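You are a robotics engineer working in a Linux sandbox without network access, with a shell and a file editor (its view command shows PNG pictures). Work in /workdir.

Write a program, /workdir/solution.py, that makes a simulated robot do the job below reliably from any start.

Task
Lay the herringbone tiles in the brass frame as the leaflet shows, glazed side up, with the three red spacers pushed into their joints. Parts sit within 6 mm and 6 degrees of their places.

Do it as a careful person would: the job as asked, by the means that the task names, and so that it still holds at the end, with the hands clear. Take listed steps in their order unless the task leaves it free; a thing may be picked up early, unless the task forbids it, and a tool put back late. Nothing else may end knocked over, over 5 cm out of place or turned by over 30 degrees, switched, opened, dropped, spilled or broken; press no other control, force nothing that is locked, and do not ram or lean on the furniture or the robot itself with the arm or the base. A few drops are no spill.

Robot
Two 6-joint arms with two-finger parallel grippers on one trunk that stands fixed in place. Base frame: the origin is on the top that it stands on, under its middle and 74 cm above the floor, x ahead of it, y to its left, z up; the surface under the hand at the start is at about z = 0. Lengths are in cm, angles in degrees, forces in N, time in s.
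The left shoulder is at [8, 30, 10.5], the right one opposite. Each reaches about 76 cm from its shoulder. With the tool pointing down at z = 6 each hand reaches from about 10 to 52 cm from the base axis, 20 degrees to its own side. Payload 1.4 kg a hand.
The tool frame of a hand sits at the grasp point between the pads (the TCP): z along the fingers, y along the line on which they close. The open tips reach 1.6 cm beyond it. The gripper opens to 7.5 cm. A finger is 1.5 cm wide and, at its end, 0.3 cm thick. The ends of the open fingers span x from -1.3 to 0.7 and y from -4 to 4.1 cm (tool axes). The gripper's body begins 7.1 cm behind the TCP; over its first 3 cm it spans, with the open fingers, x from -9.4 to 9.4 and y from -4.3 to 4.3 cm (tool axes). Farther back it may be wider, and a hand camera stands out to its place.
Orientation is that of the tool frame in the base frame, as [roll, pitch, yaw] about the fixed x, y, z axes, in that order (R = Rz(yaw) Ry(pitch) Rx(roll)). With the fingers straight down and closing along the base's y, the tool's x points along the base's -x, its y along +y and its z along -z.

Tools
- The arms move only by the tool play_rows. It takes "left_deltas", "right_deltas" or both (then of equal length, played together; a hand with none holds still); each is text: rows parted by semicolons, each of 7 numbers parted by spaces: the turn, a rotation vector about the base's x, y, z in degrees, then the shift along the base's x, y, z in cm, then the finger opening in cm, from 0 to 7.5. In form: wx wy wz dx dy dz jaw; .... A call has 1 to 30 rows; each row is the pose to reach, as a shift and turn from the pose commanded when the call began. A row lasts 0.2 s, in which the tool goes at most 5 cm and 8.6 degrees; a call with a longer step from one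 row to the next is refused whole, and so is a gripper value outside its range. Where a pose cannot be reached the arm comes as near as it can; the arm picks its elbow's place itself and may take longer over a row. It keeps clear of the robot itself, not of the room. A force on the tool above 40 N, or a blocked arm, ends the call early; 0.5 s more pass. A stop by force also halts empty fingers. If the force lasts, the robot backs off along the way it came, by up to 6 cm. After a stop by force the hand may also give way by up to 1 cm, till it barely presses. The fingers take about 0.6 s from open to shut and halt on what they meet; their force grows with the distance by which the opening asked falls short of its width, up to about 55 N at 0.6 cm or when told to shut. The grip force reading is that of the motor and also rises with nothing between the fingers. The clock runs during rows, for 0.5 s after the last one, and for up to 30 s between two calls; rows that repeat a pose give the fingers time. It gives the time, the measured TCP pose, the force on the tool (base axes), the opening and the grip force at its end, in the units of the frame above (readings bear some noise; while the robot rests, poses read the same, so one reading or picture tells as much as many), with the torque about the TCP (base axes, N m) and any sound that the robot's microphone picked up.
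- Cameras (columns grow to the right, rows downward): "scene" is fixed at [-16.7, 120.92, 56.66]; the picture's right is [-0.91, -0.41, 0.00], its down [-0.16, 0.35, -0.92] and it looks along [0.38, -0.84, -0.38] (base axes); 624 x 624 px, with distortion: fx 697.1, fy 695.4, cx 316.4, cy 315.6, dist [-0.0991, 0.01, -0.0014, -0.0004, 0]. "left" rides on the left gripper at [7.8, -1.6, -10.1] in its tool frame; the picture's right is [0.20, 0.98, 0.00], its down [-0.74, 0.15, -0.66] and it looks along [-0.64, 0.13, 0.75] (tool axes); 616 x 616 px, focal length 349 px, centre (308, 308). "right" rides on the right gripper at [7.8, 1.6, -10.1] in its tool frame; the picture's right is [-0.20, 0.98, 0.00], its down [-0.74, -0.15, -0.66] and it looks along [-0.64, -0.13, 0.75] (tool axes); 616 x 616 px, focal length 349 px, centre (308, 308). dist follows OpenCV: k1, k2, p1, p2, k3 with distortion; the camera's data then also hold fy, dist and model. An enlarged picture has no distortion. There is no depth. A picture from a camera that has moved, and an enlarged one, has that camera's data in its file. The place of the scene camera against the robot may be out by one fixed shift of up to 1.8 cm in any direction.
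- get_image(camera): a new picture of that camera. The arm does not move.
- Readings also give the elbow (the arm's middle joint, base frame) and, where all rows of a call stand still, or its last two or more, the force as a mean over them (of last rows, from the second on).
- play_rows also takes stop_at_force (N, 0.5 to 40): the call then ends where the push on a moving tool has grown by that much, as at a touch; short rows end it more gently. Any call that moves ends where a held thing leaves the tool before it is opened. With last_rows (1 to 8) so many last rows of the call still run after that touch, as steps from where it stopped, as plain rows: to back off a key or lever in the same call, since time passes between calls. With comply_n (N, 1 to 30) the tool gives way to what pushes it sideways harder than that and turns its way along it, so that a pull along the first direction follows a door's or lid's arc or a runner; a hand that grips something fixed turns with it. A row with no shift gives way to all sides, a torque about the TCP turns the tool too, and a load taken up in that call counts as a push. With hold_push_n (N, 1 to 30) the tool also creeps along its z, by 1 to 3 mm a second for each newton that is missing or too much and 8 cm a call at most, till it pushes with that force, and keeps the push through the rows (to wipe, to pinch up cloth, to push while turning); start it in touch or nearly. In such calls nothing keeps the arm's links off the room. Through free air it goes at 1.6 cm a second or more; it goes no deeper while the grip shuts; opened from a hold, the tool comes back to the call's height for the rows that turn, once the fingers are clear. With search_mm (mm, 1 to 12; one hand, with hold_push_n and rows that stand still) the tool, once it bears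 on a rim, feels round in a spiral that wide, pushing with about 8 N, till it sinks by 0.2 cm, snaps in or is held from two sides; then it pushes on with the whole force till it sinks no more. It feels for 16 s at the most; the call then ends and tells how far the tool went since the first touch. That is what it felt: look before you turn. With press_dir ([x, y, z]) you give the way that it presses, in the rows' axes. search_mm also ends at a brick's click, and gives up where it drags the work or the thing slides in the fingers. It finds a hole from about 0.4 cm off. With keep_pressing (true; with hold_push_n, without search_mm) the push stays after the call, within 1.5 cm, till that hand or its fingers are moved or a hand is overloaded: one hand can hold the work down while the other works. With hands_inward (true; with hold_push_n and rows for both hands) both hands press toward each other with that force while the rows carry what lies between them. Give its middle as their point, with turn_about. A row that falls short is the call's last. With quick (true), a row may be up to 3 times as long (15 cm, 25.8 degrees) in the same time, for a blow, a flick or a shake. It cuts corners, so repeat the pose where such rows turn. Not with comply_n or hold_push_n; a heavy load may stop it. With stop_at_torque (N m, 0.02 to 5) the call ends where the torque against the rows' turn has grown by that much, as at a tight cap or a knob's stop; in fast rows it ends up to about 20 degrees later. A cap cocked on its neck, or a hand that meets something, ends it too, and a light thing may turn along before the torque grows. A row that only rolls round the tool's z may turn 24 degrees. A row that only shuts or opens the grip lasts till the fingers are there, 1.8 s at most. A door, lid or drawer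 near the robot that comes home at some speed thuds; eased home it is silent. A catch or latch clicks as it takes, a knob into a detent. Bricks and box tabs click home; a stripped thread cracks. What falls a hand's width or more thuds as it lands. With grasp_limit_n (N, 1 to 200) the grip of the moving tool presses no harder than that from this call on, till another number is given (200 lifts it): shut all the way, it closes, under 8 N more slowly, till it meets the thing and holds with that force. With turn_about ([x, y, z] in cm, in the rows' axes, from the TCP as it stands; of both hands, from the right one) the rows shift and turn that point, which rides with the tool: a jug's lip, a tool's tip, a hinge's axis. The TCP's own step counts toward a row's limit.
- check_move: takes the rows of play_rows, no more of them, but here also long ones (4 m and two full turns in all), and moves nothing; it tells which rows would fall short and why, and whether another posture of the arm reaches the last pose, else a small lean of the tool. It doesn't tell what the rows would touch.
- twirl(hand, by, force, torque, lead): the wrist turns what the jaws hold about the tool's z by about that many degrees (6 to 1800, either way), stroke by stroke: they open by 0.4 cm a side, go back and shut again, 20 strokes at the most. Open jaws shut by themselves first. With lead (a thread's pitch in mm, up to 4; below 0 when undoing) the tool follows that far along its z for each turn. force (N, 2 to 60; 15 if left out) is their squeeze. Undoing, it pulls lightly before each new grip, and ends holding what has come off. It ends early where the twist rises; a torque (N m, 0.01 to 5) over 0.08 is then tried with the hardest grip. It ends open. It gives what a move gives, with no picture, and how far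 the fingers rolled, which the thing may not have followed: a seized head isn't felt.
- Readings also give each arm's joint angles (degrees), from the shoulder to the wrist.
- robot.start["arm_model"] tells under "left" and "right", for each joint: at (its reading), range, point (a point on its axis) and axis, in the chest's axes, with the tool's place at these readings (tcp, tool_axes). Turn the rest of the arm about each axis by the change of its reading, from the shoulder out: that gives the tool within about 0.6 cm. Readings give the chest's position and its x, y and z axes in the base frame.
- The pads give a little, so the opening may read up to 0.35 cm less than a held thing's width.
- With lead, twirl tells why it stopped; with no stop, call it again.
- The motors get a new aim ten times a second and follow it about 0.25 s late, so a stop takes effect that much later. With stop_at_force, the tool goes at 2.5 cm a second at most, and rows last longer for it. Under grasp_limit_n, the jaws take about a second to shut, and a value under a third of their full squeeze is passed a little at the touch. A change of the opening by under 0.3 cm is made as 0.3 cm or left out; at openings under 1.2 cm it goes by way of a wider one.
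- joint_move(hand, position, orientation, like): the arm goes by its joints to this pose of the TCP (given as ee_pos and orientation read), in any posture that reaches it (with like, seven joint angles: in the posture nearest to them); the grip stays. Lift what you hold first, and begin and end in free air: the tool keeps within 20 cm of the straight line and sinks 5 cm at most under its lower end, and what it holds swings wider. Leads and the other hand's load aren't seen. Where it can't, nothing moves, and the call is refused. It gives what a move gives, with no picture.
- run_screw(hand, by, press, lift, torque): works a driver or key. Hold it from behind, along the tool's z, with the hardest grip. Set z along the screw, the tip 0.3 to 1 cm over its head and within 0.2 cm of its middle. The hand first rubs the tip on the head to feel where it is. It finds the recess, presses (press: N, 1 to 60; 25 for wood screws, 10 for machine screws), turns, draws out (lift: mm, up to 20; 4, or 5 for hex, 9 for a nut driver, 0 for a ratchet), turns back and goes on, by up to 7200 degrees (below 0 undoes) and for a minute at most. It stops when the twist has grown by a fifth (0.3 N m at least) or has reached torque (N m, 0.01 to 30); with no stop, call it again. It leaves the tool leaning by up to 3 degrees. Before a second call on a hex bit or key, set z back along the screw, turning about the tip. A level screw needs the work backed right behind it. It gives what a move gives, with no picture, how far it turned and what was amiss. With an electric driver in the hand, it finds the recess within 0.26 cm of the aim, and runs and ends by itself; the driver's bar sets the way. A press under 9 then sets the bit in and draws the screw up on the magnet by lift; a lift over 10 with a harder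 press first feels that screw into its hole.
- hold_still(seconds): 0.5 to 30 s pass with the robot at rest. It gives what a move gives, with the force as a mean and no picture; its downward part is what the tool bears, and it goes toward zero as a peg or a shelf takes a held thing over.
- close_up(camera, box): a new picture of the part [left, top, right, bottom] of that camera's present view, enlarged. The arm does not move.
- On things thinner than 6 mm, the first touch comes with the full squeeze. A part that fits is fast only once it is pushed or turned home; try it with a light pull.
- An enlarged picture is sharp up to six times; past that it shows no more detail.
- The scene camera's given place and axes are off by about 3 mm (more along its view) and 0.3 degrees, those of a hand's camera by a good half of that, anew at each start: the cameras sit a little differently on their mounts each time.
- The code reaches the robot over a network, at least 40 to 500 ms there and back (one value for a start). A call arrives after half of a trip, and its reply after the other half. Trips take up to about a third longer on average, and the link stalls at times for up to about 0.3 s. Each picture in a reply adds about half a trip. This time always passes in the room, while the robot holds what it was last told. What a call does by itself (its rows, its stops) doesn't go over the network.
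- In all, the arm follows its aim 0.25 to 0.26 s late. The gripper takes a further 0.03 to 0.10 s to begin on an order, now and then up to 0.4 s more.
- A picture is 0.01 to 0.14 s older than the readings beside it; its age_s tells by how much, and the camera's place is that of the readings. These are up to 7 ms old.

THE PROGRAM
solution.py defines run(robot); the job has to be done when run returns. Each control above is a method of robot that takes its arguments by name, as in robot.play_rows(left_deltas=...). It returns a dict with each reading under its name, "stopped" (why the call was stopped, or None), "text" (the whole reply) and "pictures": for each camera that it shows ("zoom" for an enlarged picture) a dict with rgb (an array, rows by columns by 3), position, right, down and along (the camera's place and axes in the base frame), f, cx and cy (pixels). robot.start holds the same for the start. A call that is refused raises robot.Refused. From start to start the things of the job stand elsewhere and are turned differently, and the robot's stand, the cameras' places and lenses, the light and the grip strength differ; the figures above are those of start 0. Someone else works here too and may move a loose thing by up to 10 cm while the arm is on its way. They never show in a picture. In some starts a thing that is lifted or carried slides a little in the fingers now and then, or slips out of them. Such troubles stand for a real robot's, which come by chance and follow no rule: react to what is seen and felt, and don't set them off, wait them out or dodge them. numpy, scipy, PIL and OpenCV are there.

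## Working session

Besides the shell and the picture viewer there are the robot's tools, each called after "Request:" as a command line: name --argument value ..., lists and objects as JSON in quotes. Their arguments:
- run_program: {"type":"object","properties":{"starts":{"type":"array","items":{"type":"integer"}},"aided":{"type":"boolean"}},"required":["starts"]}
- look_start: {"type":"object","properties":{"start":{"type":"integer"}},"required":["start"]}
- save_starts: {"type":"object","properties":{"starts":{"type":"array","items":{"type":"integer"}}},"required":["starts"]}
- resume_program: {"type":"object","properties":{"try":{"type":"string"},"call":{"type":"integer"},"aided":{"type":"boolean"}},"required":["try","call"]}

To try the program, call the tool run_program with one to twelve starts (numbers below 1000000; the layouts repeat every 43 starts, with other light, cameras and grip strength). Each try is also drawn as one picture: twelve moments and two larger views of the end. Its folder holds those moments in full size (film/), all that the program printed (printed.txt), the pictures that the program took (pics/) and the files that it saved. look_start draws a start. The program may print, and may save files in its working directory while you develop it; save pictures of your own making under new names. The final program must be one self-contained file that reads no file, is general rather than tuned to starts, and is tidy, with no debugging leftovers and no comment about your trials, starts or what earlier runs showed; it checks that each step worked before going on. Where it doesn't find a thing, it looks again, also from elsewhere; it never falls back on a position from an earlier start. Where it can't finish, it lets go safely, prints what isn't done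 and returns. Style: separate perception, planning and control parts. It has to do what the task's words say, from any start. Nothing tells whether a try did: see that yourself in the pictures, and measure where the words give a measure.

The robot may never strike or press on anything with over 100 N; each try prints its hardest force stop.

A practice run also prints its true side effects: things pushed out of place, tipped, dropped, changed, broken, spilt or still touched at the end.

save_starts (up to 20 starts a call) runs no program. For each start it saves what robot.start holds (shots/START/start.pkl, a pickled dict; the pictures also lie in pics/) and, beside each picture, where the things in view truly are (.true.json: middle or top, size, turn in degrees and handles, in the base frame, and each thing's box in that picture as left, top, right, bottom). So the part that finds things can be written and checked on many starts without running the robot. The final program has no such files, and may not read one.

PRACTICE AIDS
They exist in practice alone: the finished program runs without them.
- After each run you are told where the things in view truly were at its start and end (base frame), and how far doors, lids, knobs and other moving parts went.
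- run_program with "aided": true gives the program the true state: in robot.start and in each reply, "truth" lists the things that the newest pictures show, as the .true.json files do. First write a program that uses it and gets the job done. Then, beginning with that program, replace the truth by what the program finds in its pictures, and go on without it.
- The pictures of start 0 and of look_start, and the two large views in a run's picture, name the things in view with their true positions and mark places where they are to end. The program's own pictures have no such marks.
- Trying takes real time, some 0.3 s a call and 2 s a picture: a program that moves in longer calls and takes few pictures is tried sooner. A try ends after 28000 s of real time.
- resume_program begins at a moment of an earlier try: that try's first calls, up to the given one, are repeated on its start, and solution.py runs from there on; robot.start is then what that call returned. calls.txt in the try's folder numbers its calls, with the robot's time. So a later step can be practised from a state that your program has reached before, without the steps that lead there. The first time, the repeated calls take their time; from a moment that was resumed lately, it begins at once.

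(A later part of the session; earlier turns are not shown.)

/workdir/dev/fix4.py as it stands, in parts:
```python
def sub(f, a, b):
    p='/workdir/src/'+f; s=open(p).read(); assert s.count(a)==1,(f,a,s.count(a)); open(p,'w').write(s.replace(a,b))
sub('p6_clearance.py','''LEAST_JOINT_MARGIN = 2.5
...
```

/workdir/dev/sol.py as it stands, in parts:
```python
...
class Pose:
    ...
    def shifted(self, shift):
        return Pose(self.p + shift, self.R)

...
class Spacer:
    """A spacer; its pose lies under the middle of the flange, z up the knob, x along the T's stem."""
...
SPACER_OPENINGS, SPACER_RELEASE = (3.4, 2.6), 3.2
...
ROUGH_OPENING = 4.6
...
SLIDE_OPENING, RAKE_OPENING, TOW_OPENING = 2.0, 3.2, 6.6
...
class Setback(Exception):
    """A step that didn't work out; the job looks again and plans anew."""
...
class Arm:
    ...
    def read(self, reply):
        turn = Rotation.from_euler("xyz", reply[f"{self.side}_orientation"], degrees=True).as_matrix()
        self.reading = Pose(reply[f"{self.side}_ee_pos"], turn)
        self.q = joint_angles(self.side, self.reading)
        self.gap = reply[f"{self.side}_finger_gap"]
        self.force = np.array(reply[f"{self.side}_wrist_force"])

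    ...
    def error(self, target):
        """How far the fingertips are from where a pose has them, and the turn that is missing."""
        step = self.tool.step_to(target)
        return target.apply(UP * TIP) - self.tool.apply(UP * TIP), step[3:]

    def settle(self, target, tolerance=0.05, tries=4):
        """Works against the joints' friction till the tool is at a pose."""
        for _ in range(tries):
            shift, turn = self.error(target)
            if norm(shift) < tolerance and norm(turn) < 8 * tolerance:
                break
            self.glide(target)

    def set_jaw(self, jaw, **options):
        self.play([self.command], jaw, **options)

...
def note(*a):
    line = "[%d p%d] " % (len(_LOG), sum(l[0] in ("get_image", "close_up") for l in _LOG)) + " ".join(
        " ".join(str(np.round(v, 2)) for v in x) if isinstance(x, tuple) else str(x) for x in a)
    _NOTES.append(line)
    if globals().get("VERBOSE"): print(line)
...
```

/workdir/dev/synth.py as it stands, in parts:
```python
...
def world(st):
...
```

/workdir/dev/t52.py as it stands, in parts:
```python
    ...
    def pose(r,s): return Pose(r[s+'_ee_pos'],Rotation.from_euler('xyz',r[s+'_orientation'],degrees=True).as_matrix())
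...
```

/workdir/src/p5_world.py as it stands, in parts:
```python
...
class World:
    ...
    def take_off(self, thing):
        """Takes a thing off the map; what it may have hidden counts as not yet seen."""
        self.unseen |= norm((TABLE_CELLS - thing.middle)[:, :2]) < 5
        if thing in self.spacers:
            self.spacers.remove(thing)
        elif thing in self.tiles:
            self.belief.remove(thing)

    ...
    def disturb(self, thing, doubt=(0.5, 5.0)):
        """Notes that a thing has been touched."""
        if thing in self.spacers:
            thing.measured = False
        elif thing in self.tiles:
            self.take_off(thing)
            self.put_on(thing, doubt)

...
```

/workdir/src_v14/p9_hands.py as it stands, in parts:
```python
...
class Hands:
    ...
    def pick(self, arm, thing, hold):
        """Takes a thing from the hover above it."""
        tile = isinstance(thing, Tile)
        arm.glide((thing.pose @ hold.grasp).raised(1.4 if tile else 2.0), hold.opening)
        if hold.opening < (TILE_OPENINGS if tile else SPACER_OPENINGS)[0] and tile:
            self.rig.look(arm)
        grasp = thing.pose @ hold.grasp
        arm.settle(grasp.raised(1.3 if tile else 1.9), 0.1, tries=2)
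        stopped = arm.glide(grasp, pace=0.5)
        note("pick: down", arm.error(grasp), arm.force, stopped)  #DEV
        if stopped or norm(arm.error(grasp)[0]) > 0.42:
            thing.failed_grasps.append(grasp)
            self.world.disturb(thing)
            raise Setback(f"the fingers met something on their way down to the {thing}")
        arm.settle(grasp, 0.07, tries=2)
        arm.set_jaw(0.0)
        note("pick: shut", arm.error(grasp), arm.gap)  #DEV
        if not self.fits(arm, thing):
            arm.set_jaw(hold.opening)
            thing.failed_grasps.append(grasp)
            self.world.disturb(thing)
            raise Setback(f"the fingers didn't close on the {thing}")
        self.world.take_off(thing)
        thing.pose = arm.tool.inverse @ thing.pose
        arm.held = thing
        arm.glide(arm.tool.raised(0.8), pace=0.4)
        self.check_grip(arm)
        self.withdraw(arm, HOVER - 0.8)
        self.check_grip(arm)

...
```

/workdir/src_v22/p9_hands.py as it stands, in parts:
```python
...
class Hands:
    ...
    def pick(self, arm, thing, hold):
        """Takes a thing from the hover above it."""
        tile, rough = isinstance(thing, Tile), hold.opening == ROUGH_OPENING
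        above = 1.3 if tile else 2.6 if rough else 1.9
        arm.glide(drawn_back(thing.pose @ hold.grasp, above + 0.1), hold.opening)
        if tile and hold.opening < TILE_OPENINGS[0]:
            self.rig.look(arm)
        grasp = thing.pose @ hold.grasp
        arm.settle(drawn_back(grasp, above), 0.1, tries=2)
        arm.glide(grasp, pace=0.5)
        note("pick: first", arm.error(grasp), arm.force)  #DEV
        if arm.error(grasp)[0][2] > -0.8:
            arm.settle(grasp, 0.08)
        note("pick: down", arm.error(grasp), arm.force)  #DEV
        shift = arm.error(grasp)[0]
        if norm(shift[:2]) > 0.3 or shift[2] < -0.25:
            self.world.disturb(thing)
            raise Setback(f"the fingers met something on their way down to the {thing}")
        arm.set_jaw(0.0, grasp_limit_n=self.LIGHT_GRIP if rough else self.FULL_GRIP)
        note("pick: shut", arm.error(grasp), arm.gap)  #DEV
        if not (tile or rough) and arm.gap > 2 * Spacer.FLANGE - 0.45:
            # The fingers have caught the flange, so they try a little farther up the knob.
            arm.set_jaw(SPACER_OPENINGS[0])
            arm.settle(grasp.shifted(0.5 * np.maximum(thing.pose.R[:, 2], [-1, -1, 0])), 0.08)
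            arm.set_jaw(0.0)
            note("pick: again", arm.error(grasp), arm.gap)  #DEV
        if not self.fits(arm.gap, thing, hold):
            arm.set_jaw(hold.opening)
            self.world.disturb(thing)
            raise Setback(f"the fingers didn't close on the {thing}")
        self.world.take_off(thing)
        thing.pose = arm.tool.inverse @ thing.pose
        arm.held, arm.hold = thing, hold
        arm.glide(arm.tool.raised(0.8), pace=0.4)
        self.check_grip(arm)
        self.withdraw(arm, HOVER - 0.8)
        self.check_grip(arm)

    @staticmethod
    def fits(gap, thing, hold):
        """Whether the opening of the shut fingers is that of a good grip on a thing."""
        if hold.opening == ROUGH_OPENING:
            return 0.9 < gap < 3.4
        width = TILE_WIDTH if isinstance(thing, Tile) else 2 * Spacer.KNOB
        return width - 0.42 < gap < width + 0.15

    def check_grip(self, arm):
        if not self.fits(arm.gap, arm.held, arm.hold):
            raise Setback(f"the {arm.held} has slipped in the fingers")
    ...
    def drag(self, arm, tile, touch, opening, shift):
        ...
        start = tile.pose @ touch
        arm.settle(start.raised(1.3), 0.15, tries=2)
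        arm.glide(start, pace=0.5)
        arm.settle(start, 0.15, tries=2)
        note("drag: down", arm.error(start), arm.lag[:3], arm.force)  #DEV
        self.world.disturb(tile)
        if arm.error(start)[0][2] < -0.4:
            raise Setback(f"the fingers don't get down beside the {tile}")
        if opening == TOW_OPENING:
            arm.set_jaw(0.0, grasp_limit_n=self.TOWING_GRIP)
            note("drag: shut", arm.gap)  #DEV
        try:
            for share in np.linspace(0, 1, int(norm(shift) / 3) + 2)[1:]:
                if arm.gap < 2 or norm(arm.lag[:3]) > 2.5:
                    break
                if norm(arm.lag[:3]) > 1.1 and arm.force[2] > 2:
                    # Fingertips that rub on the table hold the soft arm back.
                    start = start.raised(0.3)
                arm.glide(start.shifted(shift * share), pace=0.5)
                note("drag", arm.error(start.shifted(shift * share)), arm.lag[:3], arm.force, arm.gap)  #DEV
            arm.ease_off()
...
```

```bash
cd /workdir; cp -r src src_v23; cat > dev/fix5.py <<'E'
def sub(f,a,b):
    s=open('/workdir/src/'+f).read(); assert s.count(a)==1,(f,a,s.count(a)); open('/workdir/src/'+f,'w').write(s.replace(a,b))
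sub('p9_hands.py','''        arm.set_jaw(0.0, grasp_limit_n=self.LIGHT_GRIP if rough else self.FULL_GRIP)
        note("pick: shut", arm.error(grasp), arm.gap)  #DEV
        if not (tile or rough) and arm.gap > 2 * Spacer.FLANGE - 0.45:
            # The fingers have caught the flange, so they try a little farther up the knob.
            arm.set_jaw(SPACER_OPENINGS[0])
            arm.settle(grasp.shifted(0.5 * np.maximum(thing.pose.R[:, 2], [-1, -1, 0])), 0.08)
            arm.set_jaw(0.0)
            note("pick: again", arm.error(grasp), arm.gap)  #DEV
        if not self.fits(arm.gap, thing, hold):
            arm.set_jaw(hold.opening)
            self.world.disturb(thing)
            raise Setback(f"the fingers didn't close on the {thing}")
        self.world.take_off(thing)
''','''        try:
            self.close_on(arm, thing, hold)
        except Setback:
            self.world.disturb(thing)
            arm.set_jaw(hold.opening)
            raise
        self.world.take_off(thing)
''')
sub('p9_hands.py','''    @staticmethod
    def fits(gap, thing, hold):
''','''    def close_on(self, arm, thing, hold):
        """Shuts the fingers on a thing that lies between them."""
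        grasp, rough = thing.pose @ hold.grasp, hold.opening == ROUGH_OPENING
        arm.set_jaw(0.0, grasp_limit_n=self.LIGHT_GRIP if rough else self.FULL_GRIP)
        note("pick: shut", arm.error(grasp), arm.gap)  #DEV
        if isinstance(thing, Spacer) and not rough and arm.gap > 2 * Spacer.FLANGE - 0.45:
            # The fingers have caught the flange, so they try a little farther up the knob.
            arm.set_jaw(SPACER_OPENINGS[0])
            arm.settle(grasp.shifted(0.5 * np.maximum(thing.pose.R[:, 2], [-1, -1, 0])), 0.08)
            arm.set_jaw(0.0)
            note("pick: again", arm.error(grasp), arm.gap)  #DEV
        if not self.fits(arm.gap, thing, hold):
            raise Setback(f"the fingers didn't close on the {thing}")

    @staticmethod
    def fits(gap, thing, hold):
''')
sub('p9_hands.py','''        tile, rough = isinstance(thing, Tile), hold.opening == ROUGH_OPENING
        above = 1.3 if tile else 2.6 if rough else 1.9
''','''        tile = isinstance(thing, Tile)
        above = 1.3 if tile else 2.6 if hold.opening == ROUGH_OPENING else 1.9
''')
sub('p9_hands.py','''        if opening == TOW_OPENING:
            arm.set_jaw(0.0, grasp_limit_n=self.TOWING_GRIP)
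            note("drag: shut", arm.gap)  #DEV
        try:
''','''        try:
            if opening == TOW_OPENING:
                arm.set_jaw(0.0, grasp_limit_n=self.TOWING_GRIP)
                note("drag: shut", arm.gap)  #DEV
''')
E
python dev/fix5.py && cat dev/build.sh && dev/build.sh dev && sed -n 28,75p src/p9_hands.py; grep -n "def disturb" -A22 src/p5_world.py
```

```text
#!/bin/bash
# build.sh          -> dev/sol.py (module for offline tests)
# build.sh dev [x]  -> also solution.py with dev hooks (and an experiment file)
# build.sh final    -> also the plain solution.py (lines marked #DEV left out)
cd /workdir; cat src/p*.py dev/hooks.py > dev/sol.py
if [ "$1" = dev ]; then cat src/p*.py dev/hooks.py $2 > solution.py; fi
if [ "$1" = final ]; then cat src/p*.py | grep -v '#DEV$' > solution.py; fi
    def withdraw(self, arm, height=HOVER):
        """Goes straight up, or as far as the joints allow."""
        room = self.rig.room(arm.side)
        rise = next((rise for rise in (height, height * 0.7) if room.margin(arm.tool.raised(rise)) > 1), height * 0.4)
        arm.glide(arm.tool.raised(rise))

    def pick(self, arm, thing, hold):
        """Takes a thing from the hover above it."""
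        tile = isinstance(thing, Tile)
        above = 1.3 if tile else 2.6 if hold.opening == ROUGH_OPENING else 1.9
        arm.glide(drawn_back(thing.pose @ hold.grasp, above + 0.1), hold.opening)
        if tile and hold.opening < TILE_OPENINGS[0]:
            self.rig.look(arm)
        grasp = thing.pose @ hold.grasp
        arm.settle(drawn_back(grasp, above), 0.1, tries=2)
        arm.glide(grasp, pace=0.5)
        note("pick: first", arm.error(grasp), arm.force)  #DEV
        if arm.error(grasp)[0][2] > -0.8:
            arm.settle(grasp, 0.08)
        note("pick: down", arm.error(grasp), arm.force)  #DEV
        shift = arm.error(grasp)[0]
        if norm(shift[:2]) > 0.3 or shift[2] < -0.25:
            self.world.disturb(thing)
            raise Setback(f"the fingers met something on their way down to the {thing}")
        try:
            self.close_on(arm, thing, hold)
        except Setback:
            self.world.disturb(thing)
            arm.set_jaw(hold.opening)
            raise
        self.world.take_off(thing)
        thing.pose = arm.tool.inverse @ thing.pose
        arm.held, arm.hold = thing, hold
        arm.glide(arm.tool.raised(0.8), pace=0.4)
        self.check_grip(arm)
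        self.withdraw(arm, HOVER - 0.8)
        self.check_grip(arm)

    def close_on(self, arm, thing, hold):
        """Shuts the fingers on a thing that lies between them."""
        grasp, rough = thing.pose @ hold.grasp, hold.opening == ROUGH_OPENING
        arm.set_jaw(0.0, grasp_limit_n=self.LIGHT_GRIP if rough else self.FULL_GRIP)
        note("pick: shut", arm.error(grasp), arm.gap)  #DEV
        if isinstance(thing, Spacer) and not rough and arm.gap > 2 * Spacer.FLANGE - 0.45:
            # The fingers have caught the flange, so they try a little farther up the knob.
            arm.set_jaw(SPACER_OPENINGS[0])
            arm.settle(grasp.shifted(0.5 * np.maximum(thing.pose.R[:, 2], [-1, -1, 0])), 0.08)
            arm.set_jaw(0.0)
92:    def disturb(self, thing, doubt=(0.5, 5.0)):
93-        """Notes that a thing has been touched."""
94-        if thing in self.spacers:
95-            thing.measured = False
96-        elif thing in self.tiles:
97-            self.take_off(thing)
98-            self.put_on(thing, doubt)
99-
100-    def survey(self, pictures):
101-        """Builds the map from pictures of the whole table; tells whether the frame is in it."""
102-        self.belief, self.frame, self.fixtures, self.spacers = Belief(), None, [], []
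103-        for picture in pictures:
104-            self.digest(picture)
105-        if not self.find_large_things([self.predict(picture) for picture in pictures]):
106-            return False
107-        self.belief = Belief(self.belief.calibration)
108-        self.belief.add(self.frame, spread(2.0, 3.0))
109-        for picture in pictures + pictures:
110-            self.digest(picture)
111-        self.find_large_things([self.predict(picture) for picture in pictures])
112-        for tile in self.tiles:
113-            self.belief.loosen(tile, spread(0.1, 1.0, 0, 0))
114-        self.surveyed = True
```

```bash
cd /workdir; dev/build.sh final; awk 'length>120' solution.py | wc -l; grep -n "DEV\|note(" solution.py | head; python dev/unused.py; python -c "import ast;ast.parse(open('solution.py').read())"; cp solution.py final_v2.py; md5sum solution.py; wc -l solution.py; ls runs | sed 's/.*start//' | sort -n | uniq | tr '\n' ' '
```

```text
0
unused local edges fine 666
c4ac8c51cd994b85fd7bbad4368853c6  solution.py
3248 solution.py
0 1 2 3 4 5 6 7 8 9 10 11 12 13 14 15 16 17 18 19 20 21 22 23 24 25 26 27 28 29 30 31 32 33 34 35 36 37 38 39 40 41 42 501 602 703 804 905 1001 1106 1305 1423 1511 1621 1746 2002 3003 4004 5005 6006 7007 8008 9009 10010 11011 12012 
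```

Request:
run_program --starts '[13013,14014,15015,16016,17017,18018]' --aided false

```text
start 13013: the program ran to its end; ended at 884 s after 728 calls; force stops 0; side effects: none; picture: runs/035_start13013/film.png
truly, at the start (base frame, cm): long teal tile middle [16.9, 10.5, 0.6], turned -164.0 degrees; long teal tile middle [29.5, 12.0, 0.6], turned -168.0 degrees; long teal tile middle [32.1, 24.9, 0.6], turned 62.0 degrees; square teal tile middle [53.6, 15.0, 0.6], turned 107.0 degrees; square teal tile middle [34.3, -7.6, 0.6], turned -21.0 degrees; long white tile middle [19.3, -44.4, 0.6], turned -130.0 degrees; long white tile middle [32.7, -56.0, 0.6], turned -13.0 degrees; long white tile middle [10.3, -59.5, 0.6], turned 7.0 degrees; square white tile middle [45.3, -63.9, 0.6], turned 47.0 degrees; square white tile middle [26.2, -65.4, 0.6], turned -20.0 degrees; red tile spacer middle [18.6, 4.1, 1.4], turned -154.0 degrees; red tile spacer middle [43.0, 4.2, 1.2], turned 98.0 degrees; red tile spacer middle [37.6, -17.0, 2.7], turned -156.0 degrees; leaflet middle [61.9, -28.1, 13.3], turned -86.0 degrees; thinset carton middle [67.0, 21.0, 7.0], turned -82.0 degrees; toe kick clip middle [14.6, 59.9, 1.2], turned -84.0 degrees
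truly, at the end (base frame, cm): long teal tile middle [37.6, -30.1, 1.8], turned -90.0 degrees; long teal tile middle [32.4, -25.0, 1.8], turned -90.0 degrees; long teal tile middle [27.5, -19.8, 1.8], turned -89.0 degrees; square teal tile middle [42.7, -32.4, 1.8], turned -179.0 degrees; square teal tile middle [42.8, -17.4, 1.8], turned -90.0 degrees; long white tile middle [40.2, -22.6, 1.8], turned 180.0 degrees; long white tile middle [35.3, -17.4, 1.8], turned -1.0 degrees; long white tile middle [30.0, -32.7, 1.8], turned 0.0 degrees; square white tile middle [27.4, -27.5, 1.8], turned -1.0 degrees; square white tile middle [42.7, -27.5, 1.8], turned -89.0 degrees; red tile spacer middle [29.9, -30.1, 3.0], turned 0.0 degrees; red tile spacer middle [35.0, -25.1, 3.0], turned -90.0 degrees; red tile spacer middle [40.3, -20.0, 3.0], turned 0.0 degrees; toe kick clip middle [14.6, 59.9, 1.2], turned -84.0 degrees; toe kick clip middle [5.1, 60.0, 1.2], turned -90.0 degrees
Done: the ten tiles are laid and the three spacers are in their joints.

start 14014: the program ran to its end; ended at 1517 s after 1120 calls; force stops 0; side effects: none; picture: runs/035_start14014/film.png
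truly, at the start (base frame, cm): long teal tile middle [32.8, 43.2, 0.6], turned -179.0 degrees; long teal tile middle [40.7, 61.7, 0.6], turned -144.0 degrees; long teal tile middle [11.8, 72.0, 0.6], turned 142.0 degrees; square teal tile middle [18.6, 47.9, 0.6], turned -124.0 degrees; square teal tile middle [60.3, 51.3, 0.6], turned 142.0 degrees; long white tile middle [26.5, 0.7, 0.6], turned -12.0 degrees; long white tile middle [42.9, 6.4, 0.6], turned -82.0 degrees; long white tile middle [42.0, -22.4, 0.6], turned -99.0 degrees; square white tile middle [40.7, -9.0, 0.6], turned 142.0 degrees; square white tile middle [16.3, -7.8, 0.6], turned 129.0 degrees; red tile spacer middle [47.6, 66.7, 1.4], turned -58.0 degrees; red tile spacer middle [40.6, 59.5, 2.5], turned -66.0 degrees; red tile spacer middle [36.3, 66.1, 1.2], turned -123.0 degrees
truly, at the end (base frame, cm): long teal tile middle [37.5, 19.8, 1.8], turned 90.0 degrees; long teal tile middle [27.4, 30.1, 1.8], turned -91.0 degrees; long teal tile middle [32.5, 25.0, 1.8], turned 91.0 degrees; square teal tile middle [42.7, 32.6, 1.8], turned -180.0 degrees; square teal tile middle [42.6, 17.3, 1.8], turned 90.0 degrees; long white tile middle [35.1, 32.6, 1.8], turned 0.0 degrees; long white tile middle [40.2, 27.5, 1.8], turned 0.0 degrees; long white tile middle [29.8, 17.3, 1.8], turned -180.0 degrees; square white tile middle [27.4, 22.5, 1.8], turned 90.0 degrees; square white tile middle [42.6, 22.4, 1.8], turned 179.0 degrees; red tile spacer middle [30.0, 19.9, 3.0], turned -1.0 degrees; red tile spacer middle [35.0, 25.0, 3.0], turned -90.0 degrees; red tile spacer middle [40.2, 30.1, 3.0], turned 2.0 degrees
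Done: the ten tiles are laid and the three spacers are in their joints.

start 15015: the program ran to its end; ended at 1101 s after 780 calls; force stops 0; side effects: none; picture: runs/035_start15015/film.png
truly, at the start (base frame, cm): long teal tile middle [18.5, 11.9, 0.6], turned 16.0 degrees; long teal tile middle [38.4, 18.6, 0.6], turned 5.0 degrees; long teal tile middle [31.1, 32.0, 0.6], turned -86.0 degrees; square teal tile middle [46.2, 35.8, 0.6], turned -152.0 degrees; square teal tile middle [42.6, 27.2, 0.6], turned -26.0 degrees; long white tile middle [11.8, -5.1, 0.6], turned -80.0 degrees; long white tile middle [21.6, -37.7, 0.6], turned -12.0 degrees; long white tile middle [47.5, -39.7, 0.6], turned -90.0 degrees; square white tile middle [36.3, -42.9, 0.6], turned -21.0 degrees; square white tile middle [47.0, -24.0, 0.6], turned -159.0 degrees; red tile spacer middle [57.1, 22.2, 1.4], turned 34.0 degrees; red tile spacer middle [27.5, 42.4, 1.2], turned 69.0 degrees; red tile spacer middle [39.8, 11.8, 1.2], turned -116.0 degrees; thinset carton middle [67.0, 41.0, 7.0], turned -82.0 degrees; leaflet middle [63.6, -8.8, 13.3], turned -91.0 degrees
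truly, at the end (base frame, cm): long teal tile middle [37.8, -10.2, 1.8], turned 89.0 degrees; long teal tile middle [32.6, -5.0, 1.8], turned -90.0 degrees; long teal tile middle [27.6, 0.0, 1.8], turned -90.0 degrees; square teal tile middle [42.5, -12.7, 1.8], turned -90.0 degrees; square teal tile middle [42.7, 2.6, 1.8], turned 0.0 degrees; long white tile middle [35.0, 2.6, 1.8], turned 0.0 degrees; long white tile middle [30.0, -12.7, 1.8], turned 0.0 degrees; long white tile middle [40.3, -2.5, 1.8], turned 0.0 degrees; square white tile middle [27.4, -7.7, 1.8], turned 3.0 degrees; square white tile middle [42.7, -7.5, 1.8], turned -180.0 degrees; red tile spacer middle [30.1, -10.1, 3.0], turned 0.0 degrees; red tile spacer middle [35.2, -5.1, 3.0], turned -87.0 degrees; red tile spacer middle [40.1, 0.1, 3.0], turned -1.0 degrees; toe kick clip middle [5.1, 80.0, 1.2], turned -90.0 degrees
Done: the ten tiles are laid and the three spacers are in their joints.

start 16016: the program ran to its end; ended at 3489 s after 1965 calls; force stops 0; side effects: none; picture: runs/035_start16016/film.png
truly, at the start (base frame, cm): long teal tile middle [31.3, 14.6, 0.6], turned 86.0 degrees; long teal tile middle [15.1, 17.6, 0.6], turned -5.0 degrees; long teal tile middle [27.3, 36.5, 0.6], turned -4.0 degrees; square teal tile middle [48.7, 33.8, 0.6], turned 170.0 degrees; square teal tile middle [25.8, 25.8, 0.6], turned 115.0 degrees; long white tile middle [38.2, -31.2, 0.6], turned -167.0 degrees; long white tile middle [24.0, -36.0, 0.6], turned 72.0 degrees; square white tile middle [45.0, -22.6, 0.6], turned 78.0 degrees; red tile spacer middle [28.8, 8.6, 1.7], turned -6.0 degrees; red tile spacer middle [52.8, 41.5, 1.2], turned -113.0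 degrees; red tile spacer middle [37.0, 29.1, 1.2], turned 94.0 degrees; thinset carton middle [67.0, 41.0, 7.0], turned -82.0 degrees; leaflet middle [63.7, -10.7, 13.3], turned -93.0 degrees
truly, at the end (base frame, cm): long teal tile middle [31.3, 14.6, 0.6], turned 86.0 degrees; long teal tile middle [15.1, 17.6, 0.6], turned -5.0 degrees; long teal tile middle [27.3, 36.5, 0.6], turned -4.0 degrees; square teal tile middle [42.6, 2.5, 1.8], turned 178.0 degrees; square teal tile middle [13.9, -52.0, 0.6], turned 19.0 degrees; long white tile middle [14.0, -18.5, 0.6], turned -42.0 degrees; long white tile middle [38.2, -31.2, 0.6], turned -167.0 degrees; long white tile middle [24.0, -36.0, 0.6], turned 72.0 degrees; square white tile middle [42.6, -7.6, 1.8], turned -90.0 degrees; square white tile middle [44.7, -13.9, 2.8], turned 79.0 degrees; red tile spacer middle [28.8, 8.6, 1.7], turned -6.0 degrees; red tile spacer middle [52.8, 41.5, 1.2], turned -113.0 degrees; red tile spacer middle [37.0, 29.1, 1.2], turned 94.0 degrees
Not done: the teal tile at row 0.5, column 3.5; the white tile at row 1.0, column 1.5; the teal tile at row 1.5, column 3.0; the white tile at row 2.0, column 0.5; the teal tile at row 2.5, column 2.0; the white tile at row 3.0, column 3.5; the teal tile at row 3.5, column 1.0; the white tile at row 3.5, column 2.5; the spacer at row 1, column 1; the spacer at row 2, column 2; the spacer at row 3, column 3. Last trouble: the parts are being moved about without progress.

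start 17017: the program ran to its end; ended at 1432 s after 1029 calls; force stops 0; side effects: none; picture: runs/035_start17017/film.png
truly, at the start (base frame, cm): long teal tile middle [16.0, 1.5, 0.6], turned -137.0 degrees; long teal tile middle [29.2, -6.0, 0.6], turned -21.0 degrees; long teal tile middle [31.7, 19.7, 0.6], turned -38.0 degrees; square teal tile middle [41.0, -0.8, 0.6], turned 153.0 degrees; square teal tile middle [18.3, -18.7, 0.6], turned 70.0 degrees; long white tile middle [24.6, -43.5, 0.6], turned -124.0 degrees; long white tile middle [37.2, -46.6, 0.6], turned -1.0 degrees; long white tile middle [24.7, -68.6, 0.6], turned -163.0 degrees; square white tile middle [47.7, -43.7, 0.6], turned 59.0 degrees; square white tile middle [40.7, -57.1, 0.6], turned -160.0 degrees; red tile spacer middle [31.4, 20.8, 2.5], turned 92.0 degrees; red tile spacer middle [54.7, 2.0, 1.2], turned -139.0 degrees; red tile spacer middle [54.2, -3.9, 1.2], turned -126.0 degrees; leaflet middle [63.8, -37.9, 13.3], turned -91.0 degrees; thinset carton middle [67.0, 21.0, 7.0], turned -82.0 degrees; toe kick clip middle [14.6, 59.9, 1.2], turned -84.0 degrees
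truly, at the end (base frame, cm): long teal tile middle [37.6, -30.1, 1.8], turned 90.0 degrees; long teal tile middle [32.6, -25.0, 1.8], turned -90.0 degrees; long teal tile middle [27.5, -20.0, 1.8], turned -90.0 degrees; square teal tile middle [42.6, -32.6, 1.8], turned 90.0 degrees; square teal tile middle [42.8, -17.3, 1.8], turned 90.0 degrees; long white tile middle [35.1, -17.4, 1.8], turned 180.0 degrees; long white tile middle [40.2, -22.5, 1.8], turned 0.0 degrees; long white tile middle [30.1, -32.6, 1.8], turned 0.0 degrees; square white tile middle [42.8, -27.5, 1.8], turned 90.0 degrees; square white tile middle [27.4, -27.5, 1.8], turned -89.0 degrees; red tile spacer middle [40.2, -20.0, 3.0], turned 0.0 degrees; red tile spacer middle [35.1, -25.0, 3.0], turned -90.0 degrees; red tile spacer middle [30.0, -30.1, 3.0], turned 0.0 degrees; toe kick clip middle [14.6, 59.9, 1.2], turned -84.0 degrees; toe kick clip middle [5.1, 60.0, 1.2], turned -90.0 degrees
Done: the ten tiles are laid and the three spacers are in their joints.

start 18018: the program ran to its end; ended at 994 s after 818 calls; force stops 0; side effects: none; picture: runs/035_start18018/film.png
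truly, at the start (base frame, cm): long teal tile middle [13.6, 47.5, 0.6], turned 154.0 degrees; long teal tile middle [15.7, 63.0, 0.6], turned -94.0 degrees; long teal tile middle [25.1, 59.2, 0.6], turned 77.0 degrees; square teal tile middle [24.1, 45.1, 0.6], turned 177.0 degrees; square teal tile middle [42.3, 48.5, 0.6], turned -153.0 degrees; long white tile middle [13.7, 10.1, 0.6], turned 117.0 degrees; long white tile middle [19.1, -7.6, 0.6], turned -158.0 degrees; long white tile middle [15.1, -19.1, 0.6], turned -165.0 degrees; square white tile middle [31.3, -2.0, 0.6], turned -18.0 degrees; square white tile middle [58.0, -7.6, 0.6], turned -108.0 degrees; red tile spacer middle [31.7, 37.5, 2.7], turned -55.0 degrees; red tile spacer middle [20.7, 49.3, 1.4], turned -20.0 degrees; red tile spacer middle [57.7, 47.6, 1.2], turned -17.0 degrees; leaflet middle [59.6, 22.1, 13.3], turned -87.0 degrees
truly, at the end (base frame, cm): long teal tile middle [37.5, 19.8, 1.8], turned 90.0 degrees; long teal tile middle [27.4, 30.1, 1.8], turned -90.0 degrees; long teal tile middle [32.5, 25.0, 1.8], turned 90.0 degrees; square teal tile middle [42.5, 17.4, 1.8], turned 0.0 degrees; square teal tile middle [42.7, 32.6, 1.8], turned 180.0 degrees; long white tile middle [35.0, 32.6, 1.8], turned 180.0 degrees; long white tile middle [40.1, 27.5, 1.8], turned 180.0 degrees; long white tile middle [29.9, 17.3, 1.8], turned 0.0 degrees; square white tile middle [42.6, 22.5, 1.8], turned 0.0 degrees; square white tile middle [27.4, 22.4, 1.8], turned -179.0 degrees; red tile spacer middle [40.1, 30.0, 3.0], turned 0.0 degrees; red tile spacer middle [35.0, 24.9, 3.0], turned -90.0 degrees; red tile spacer middle [30.0, 19.9, 3.0], turned 0.0 degrees
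Done: the ten tiles are laid and the three spacers are in their joints.
```

```bash
cd /workdir; md5sum solution.py final_v1.py final_v2.py; ls runs/035_start16016 | head; ls runs/035_start16016/pics | wc -l; cat runs/035_start16016/printed.txt | cut -c1-300; cat dev/rp.py; cat dev/lg.py; cat dev/hooks.py
```

```text
c4ac8c51cd994b85fd7bbad4368853c6  solution.py
74938f33a555c5ac1ff2829aa6d2ce37  final_v1.py
c4ac8c51cd994b85fd7bbad4368853c6  final_v2.py
calls.txt
film
film.png
pics
printed.txt
solution.py
1058
Not done: the teal tile at row 0.5, column 3.5; the white tile at row 1.0, column 1.5; the teal tile at row 1.5, column 3.0; the white tile at row 2.0, column 0.5; the teal tile at row 2.5, column 2.0; the white tile at row 3.0, column 3.5; the teal tile at row 3.5, column 1.0; the white tile at row
"""Offline replay of a logged run: the program gets the logged replies in order."""
import pickle, glob, cv2, sys
import sol
from sol import *
from lg import rundir, mont
class End(BaseException): pass
class Replay:
    class Refused(Exception): pass
    def __init__(self, run, stop=None):
        self.dir = d = rundir(run); self.start, self.log = pickle.load(open(d + '/log.pkl', 'rb'))
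        self.files = [f for f in sorted(glob.glob(d + '/pics/*.png'), key=lambda f: int(f.split('/')[-1].split('_')[0])) if not f.split('/')[-1].startswith('000')]
        self.k, self.n, self.stop = 0, 0, stop
        self.index = {}; n = 0
        for k, l in enumerate(self.log):
            for cam in l[2].get('pictures', {}) if l[0] in ('get_image', 'close_up') else []:
                self.index[k] = n; n += 1
    def rgb(self, k):
        return cv2.imread(self.files[self.index[k]])[:, :, ::-1].copy()
    def __getattr__(self, name):
        def call(**kw):
            if self.k >= len(self.log) or self.k == self.stop: raise End('end')
            n, okw, r = self.log[self.k]
            if n != name: raise End('mismatch at %d: %s vs %s' % (self.k, n, name))
            r = dict(r)
            if self.k in self.index:
                r['pictures'] = {c: dict(p, rgb=self.rgb(self.k)) for c, p in r['pictures'].items()}
            self.k += 1; sol._LOG.append((n, okw, None))
            if 'refused' in r: raise Replay.Refused(r['refused'])
            return r
        return call
def replay(run, stop=None, verbose=False):
    sol._LOG.clear(); sol._NOTES.clear(); sol.VERBOSE = verbose
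    r = Replay(run, stop); job = Job(r)
    try: job.run()
    except End as e: print('replay:', e, 'at call', r.k)
    except Setback as e: print('setback', e, 'at call', r.k)
    return job, r
def picture_at(job, r, k):
    """The picture of logged call k with the readings before it."""
    side = r.log[k][1]['camera']; data = dict(next(iter(r.log[k][2]['pictures'].values())), rgb=r.rgb(k))
    last = next(l[2] for l in r.log[k::-1] if 'left_ee_pos' in l[2])
    ang = {s: joint_angles(s, Pose(last[s + '_ee_pos'], Rotation.from_euler('xyz', last[s + '_orientation'], degrees=True).as_matrix())) for s in SIGN}
    return Picture(data, job.rig.arms[side].optics, ang, last[side + '_finger_gap'])

import io, zlib
def snapshot(run, step):
    """The job as it was at a step, with a replaying robot set to that moment."""
    r = Replay(run); k, blob = pickle.load(open(r.dir + '/snaps.pkl', 'rb'))[step]
    class U(pickle.Unpickler):
        def persistent_load(self, name): return r if name == 'robot' else getattr(sol, name)
    job = U(io.BytesIO(zlib.decompress(blob))).load(); r.k = k
    sol._LOG[:] = r.log[:k]; sol._NOTES.clear()
    return job, r
def resume(run, step, stop=None, verbose=True):
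    job, r = snapshot(run, step); r.stop = stop; sol.VERBOSE = verbose
    try: job.step()
    except End as e: print('replay:', e, 'at call', r.k)
    except Setback as e: print('setback', e, 'at call', r.k)
    return job, r
import pickle,numpy as np,cv2,sys,glob
sys.path.insert(0,'/workdir/dev')
from kin import *
np.set_printoptions(precision=2,suppress=True,linewidth=200)
def log(n): return pickle.load(open(rundir(n)+'/log.pkl','rb'))
def mont(ims,cols=3,size=None,out='/workdir/dev/m.png',labels=None):
    ims=[np.ascontiguousarray(i) for i in ims]
    if size: ims=[cv2.resize(i,(size,size),interpolation=cv2.INTER_AREA) for i in ims]
    if labels:
        for i,l in zip(ims,labels): cv2.putText(i,str(l),(5,22),0,.7,(255,0,255),2)
    while len(ims)%cols: ims.append(np.zeros_like(ims[0]))
    cv2.imwrite(out,np.vstack([np.hstack(ims[i:i+cols]) for i in range(0,len(ims),cols)])[:,:,::-1])
def rundir(n): return n if isinstance(n,str) else f'/workdir/runs/{n[0]:03d}_start{n[1]}' if isinstance(n,tuple) else glob.glob(f'/workdir/runs/{n:03d}_*')[0]
def pics(n):
    P=[l for l in log(n) if l['kind']=='pic']
    F=[f for f in sorted(glob.glob(rundir(n)+'/pics/*.png'),key=lambda f:int(f.split('/')[-1].split('_')[0])) if not f.split('/')[-1].startswith('000')]
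    for l,f in zip(P,F):
        if 'rgb' not in l['pic']: l['pic']['rgb']=cv2.imread(f)[:,:,::-1].copy()
    return P


# ---- development hooks ----
import io as _io, zlib as _zlib, pickle as _pickle, traceback as _traceback, time as _time
np.set_printoptions(precision=2, suppress=True, linewidth=220)
_LOG, _NOTES = [], []
def note(*a):
    line = "[%d p%d] " % (len(_LOG), sum(l[0] in ("get_image", "close_up") for l in _LOG)) + " ".join(
        " ".join(str(np.round(v, 2)) for v in x) if isinstance(x, tuple) else str(x) for x in a)
    _NOTES.append(line)
    if globals().get("VERBOSE"): print(line)
def _strip(r):
    r = {k: v for k, v in r.items() if k != "text"}
    if "pictures" in r: r["pictures"] = {c: {k: v for k, v in p.items() if k != "rgb"} for c, p in r["pictures"].items()}
    return r
class _Logged:
    def __init__(self, robot):
        self.robot, self.start, self.Refused = robot, robot.start, robot.Refused
    def __getattr__(self, name):
        def call(**kw):
            try: r = getattr(self.robot, name)(**kw)
            except self.Refused as e:
                _LOG.append((name, kw, {"refused": str(e)})); note("REFUSED", e); raise
            _LOG.append((name, kw, _strip(r)))
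            return r
        return call
class _Pickler(_pickle.Pickler):
    def persistent_id(self, obj):
        if isinstance(obj, type) and globals().get(obj.__name__) is obj and obj.__module__ == Job.__module__: return obj.__name__
        if isinstance(obj, _Logged): return "robot"
_SNAPS, _step = [], Job.step
def _snap_step(self):
    if isinstance(self.rig.robot, _Logged):
        f = _io.BytesIO(); _Pickler(f).dump(self); _SNAPS.append((len(_LOG), _zlib.compress(f.getvalue(), 1)))
    note("STEP", len(_SNAPS) - 1)
    return _step(self)
Job.step = _snap_step
_run = run
def run(robot):
    t = _time.process_time()
    try: globals().get("experiment", _run)(_Logged(robot))
    except Exception: note("CRASH", _traceback.format_exc()[-1500:]); print(_NOTES[-1][-400:])
    finally:
        if "truth" in robot.start: _Logged(robot).get_image(camera="scene")
        _pickle.dump((_strip(robot.start), _LOG), open("log.pkl", "wb")); _pickle.dump(_SNAPS, open("snaps.pkl", "wb")); open("notes.txt", "w").write("\n".join(_NOTES) + "\n")
        print("calls", len(_LOG), "pictures", sum(l[0] in ("get_image", "close_up") for l in _LOG), "cpu", round(_time.process_time() - t), "setbacks", sum("SETBACK" in n for n in _NOTES), "nudges", sum("NUDGE" in n for n in _NOTES))
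```

View /workdir/runs/035_start16016/film.png

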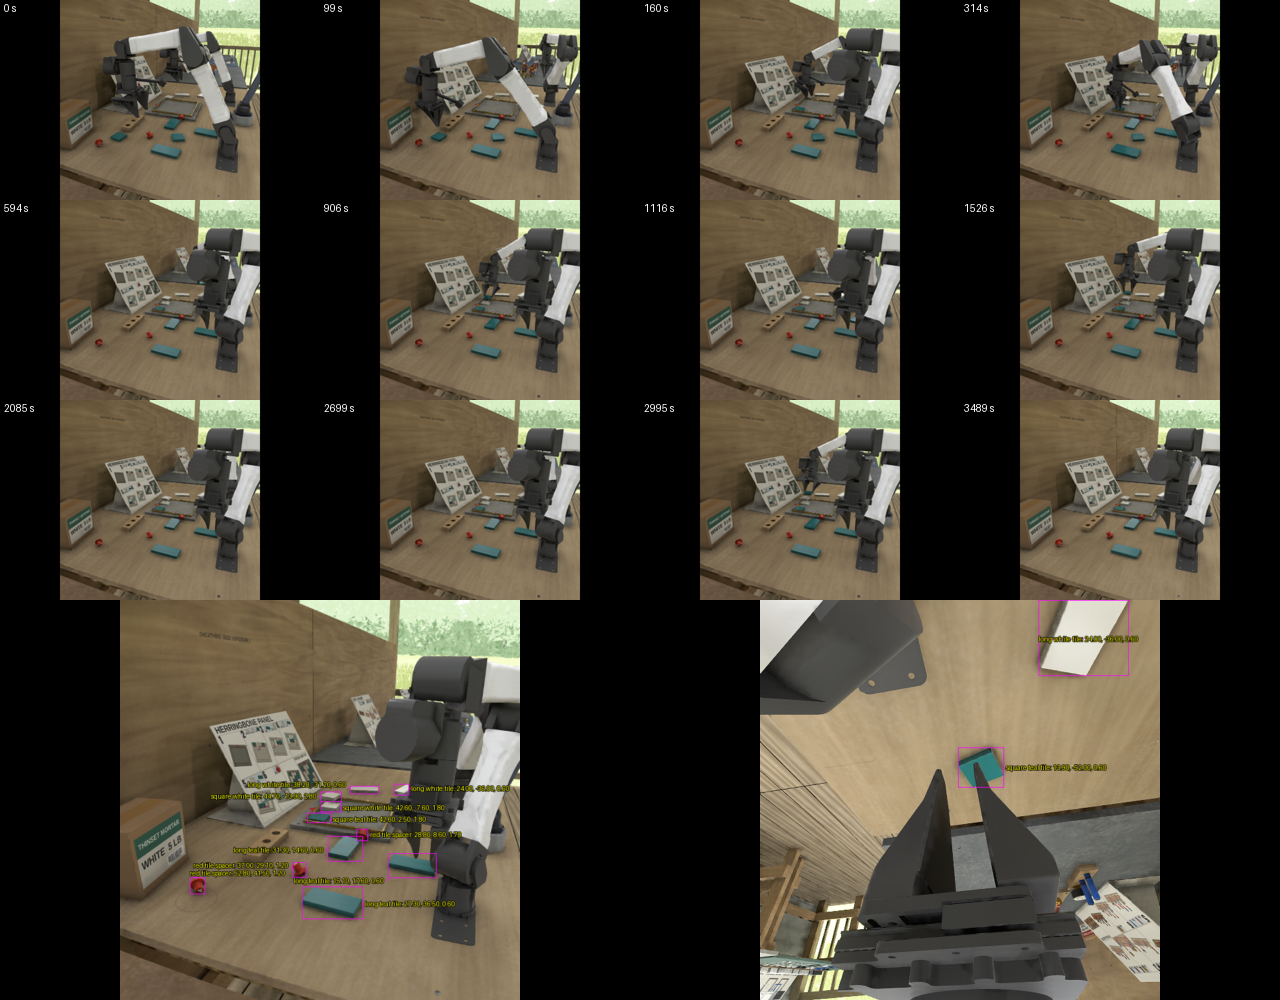

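```bash
cd /workdir; ls runs/035_start16016/pics | head -8; cat dev/mont.py; python dev/mont.py runs/035_start16016 22:70:1; sed -n 1,5p runs/035_start16016/calls.txt
```

```text
000_left.json
000_left.png
000_right.json
000_right.png
000_scene.json
000_scene.png
005_left.json
005_left.png
import sys,glob,os,cv2,numpy as np
def pics(d):
    fs=[f for f in glob.glob(d+'/pics/*.png')]
    return sorted(fs,key=lambda f:int(os.path.basename(f).split('_')[0]))
def mont(fs,out,size=200,cols=8,labels=None):
    ims=[]
    for k,f in enumerate(fs):
        im=cv2.resize(cv2.imread(f),(size,size),interpolation=cv2.INTER_AREA)
        cv2.putText(im,labels[k] if labels else os.path.basename(f)[:-4],(3,13),0,0.45,(0,255,255),1); ims.append(im)
    while len(ims)%cols: ims.append(np.zeros_like(ims[0]))
    cv2.imwrite(out,np.vstack([np.hstack(ims[i:i+cols]) for i in range(0,len(ims),cols)]))
if __name__=='__main__':
    fs=pics(sys.argv[1]); print(len(fs),[os.path.basename(f) for f in fs[-3:]])
    a,b,st=map(int,sys.argv[2].split(':'))
    mont(fs[a:b:st],'/workdir/dev/m.png')
529 ['2031_right.png', '2034_right.png', '2040_right.png']
1 1.4 s play_rows
2 5.2 s play_rows
3 6.8 s play_rows
4 7.2 s get_image
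5 10.2 s play_rows
```

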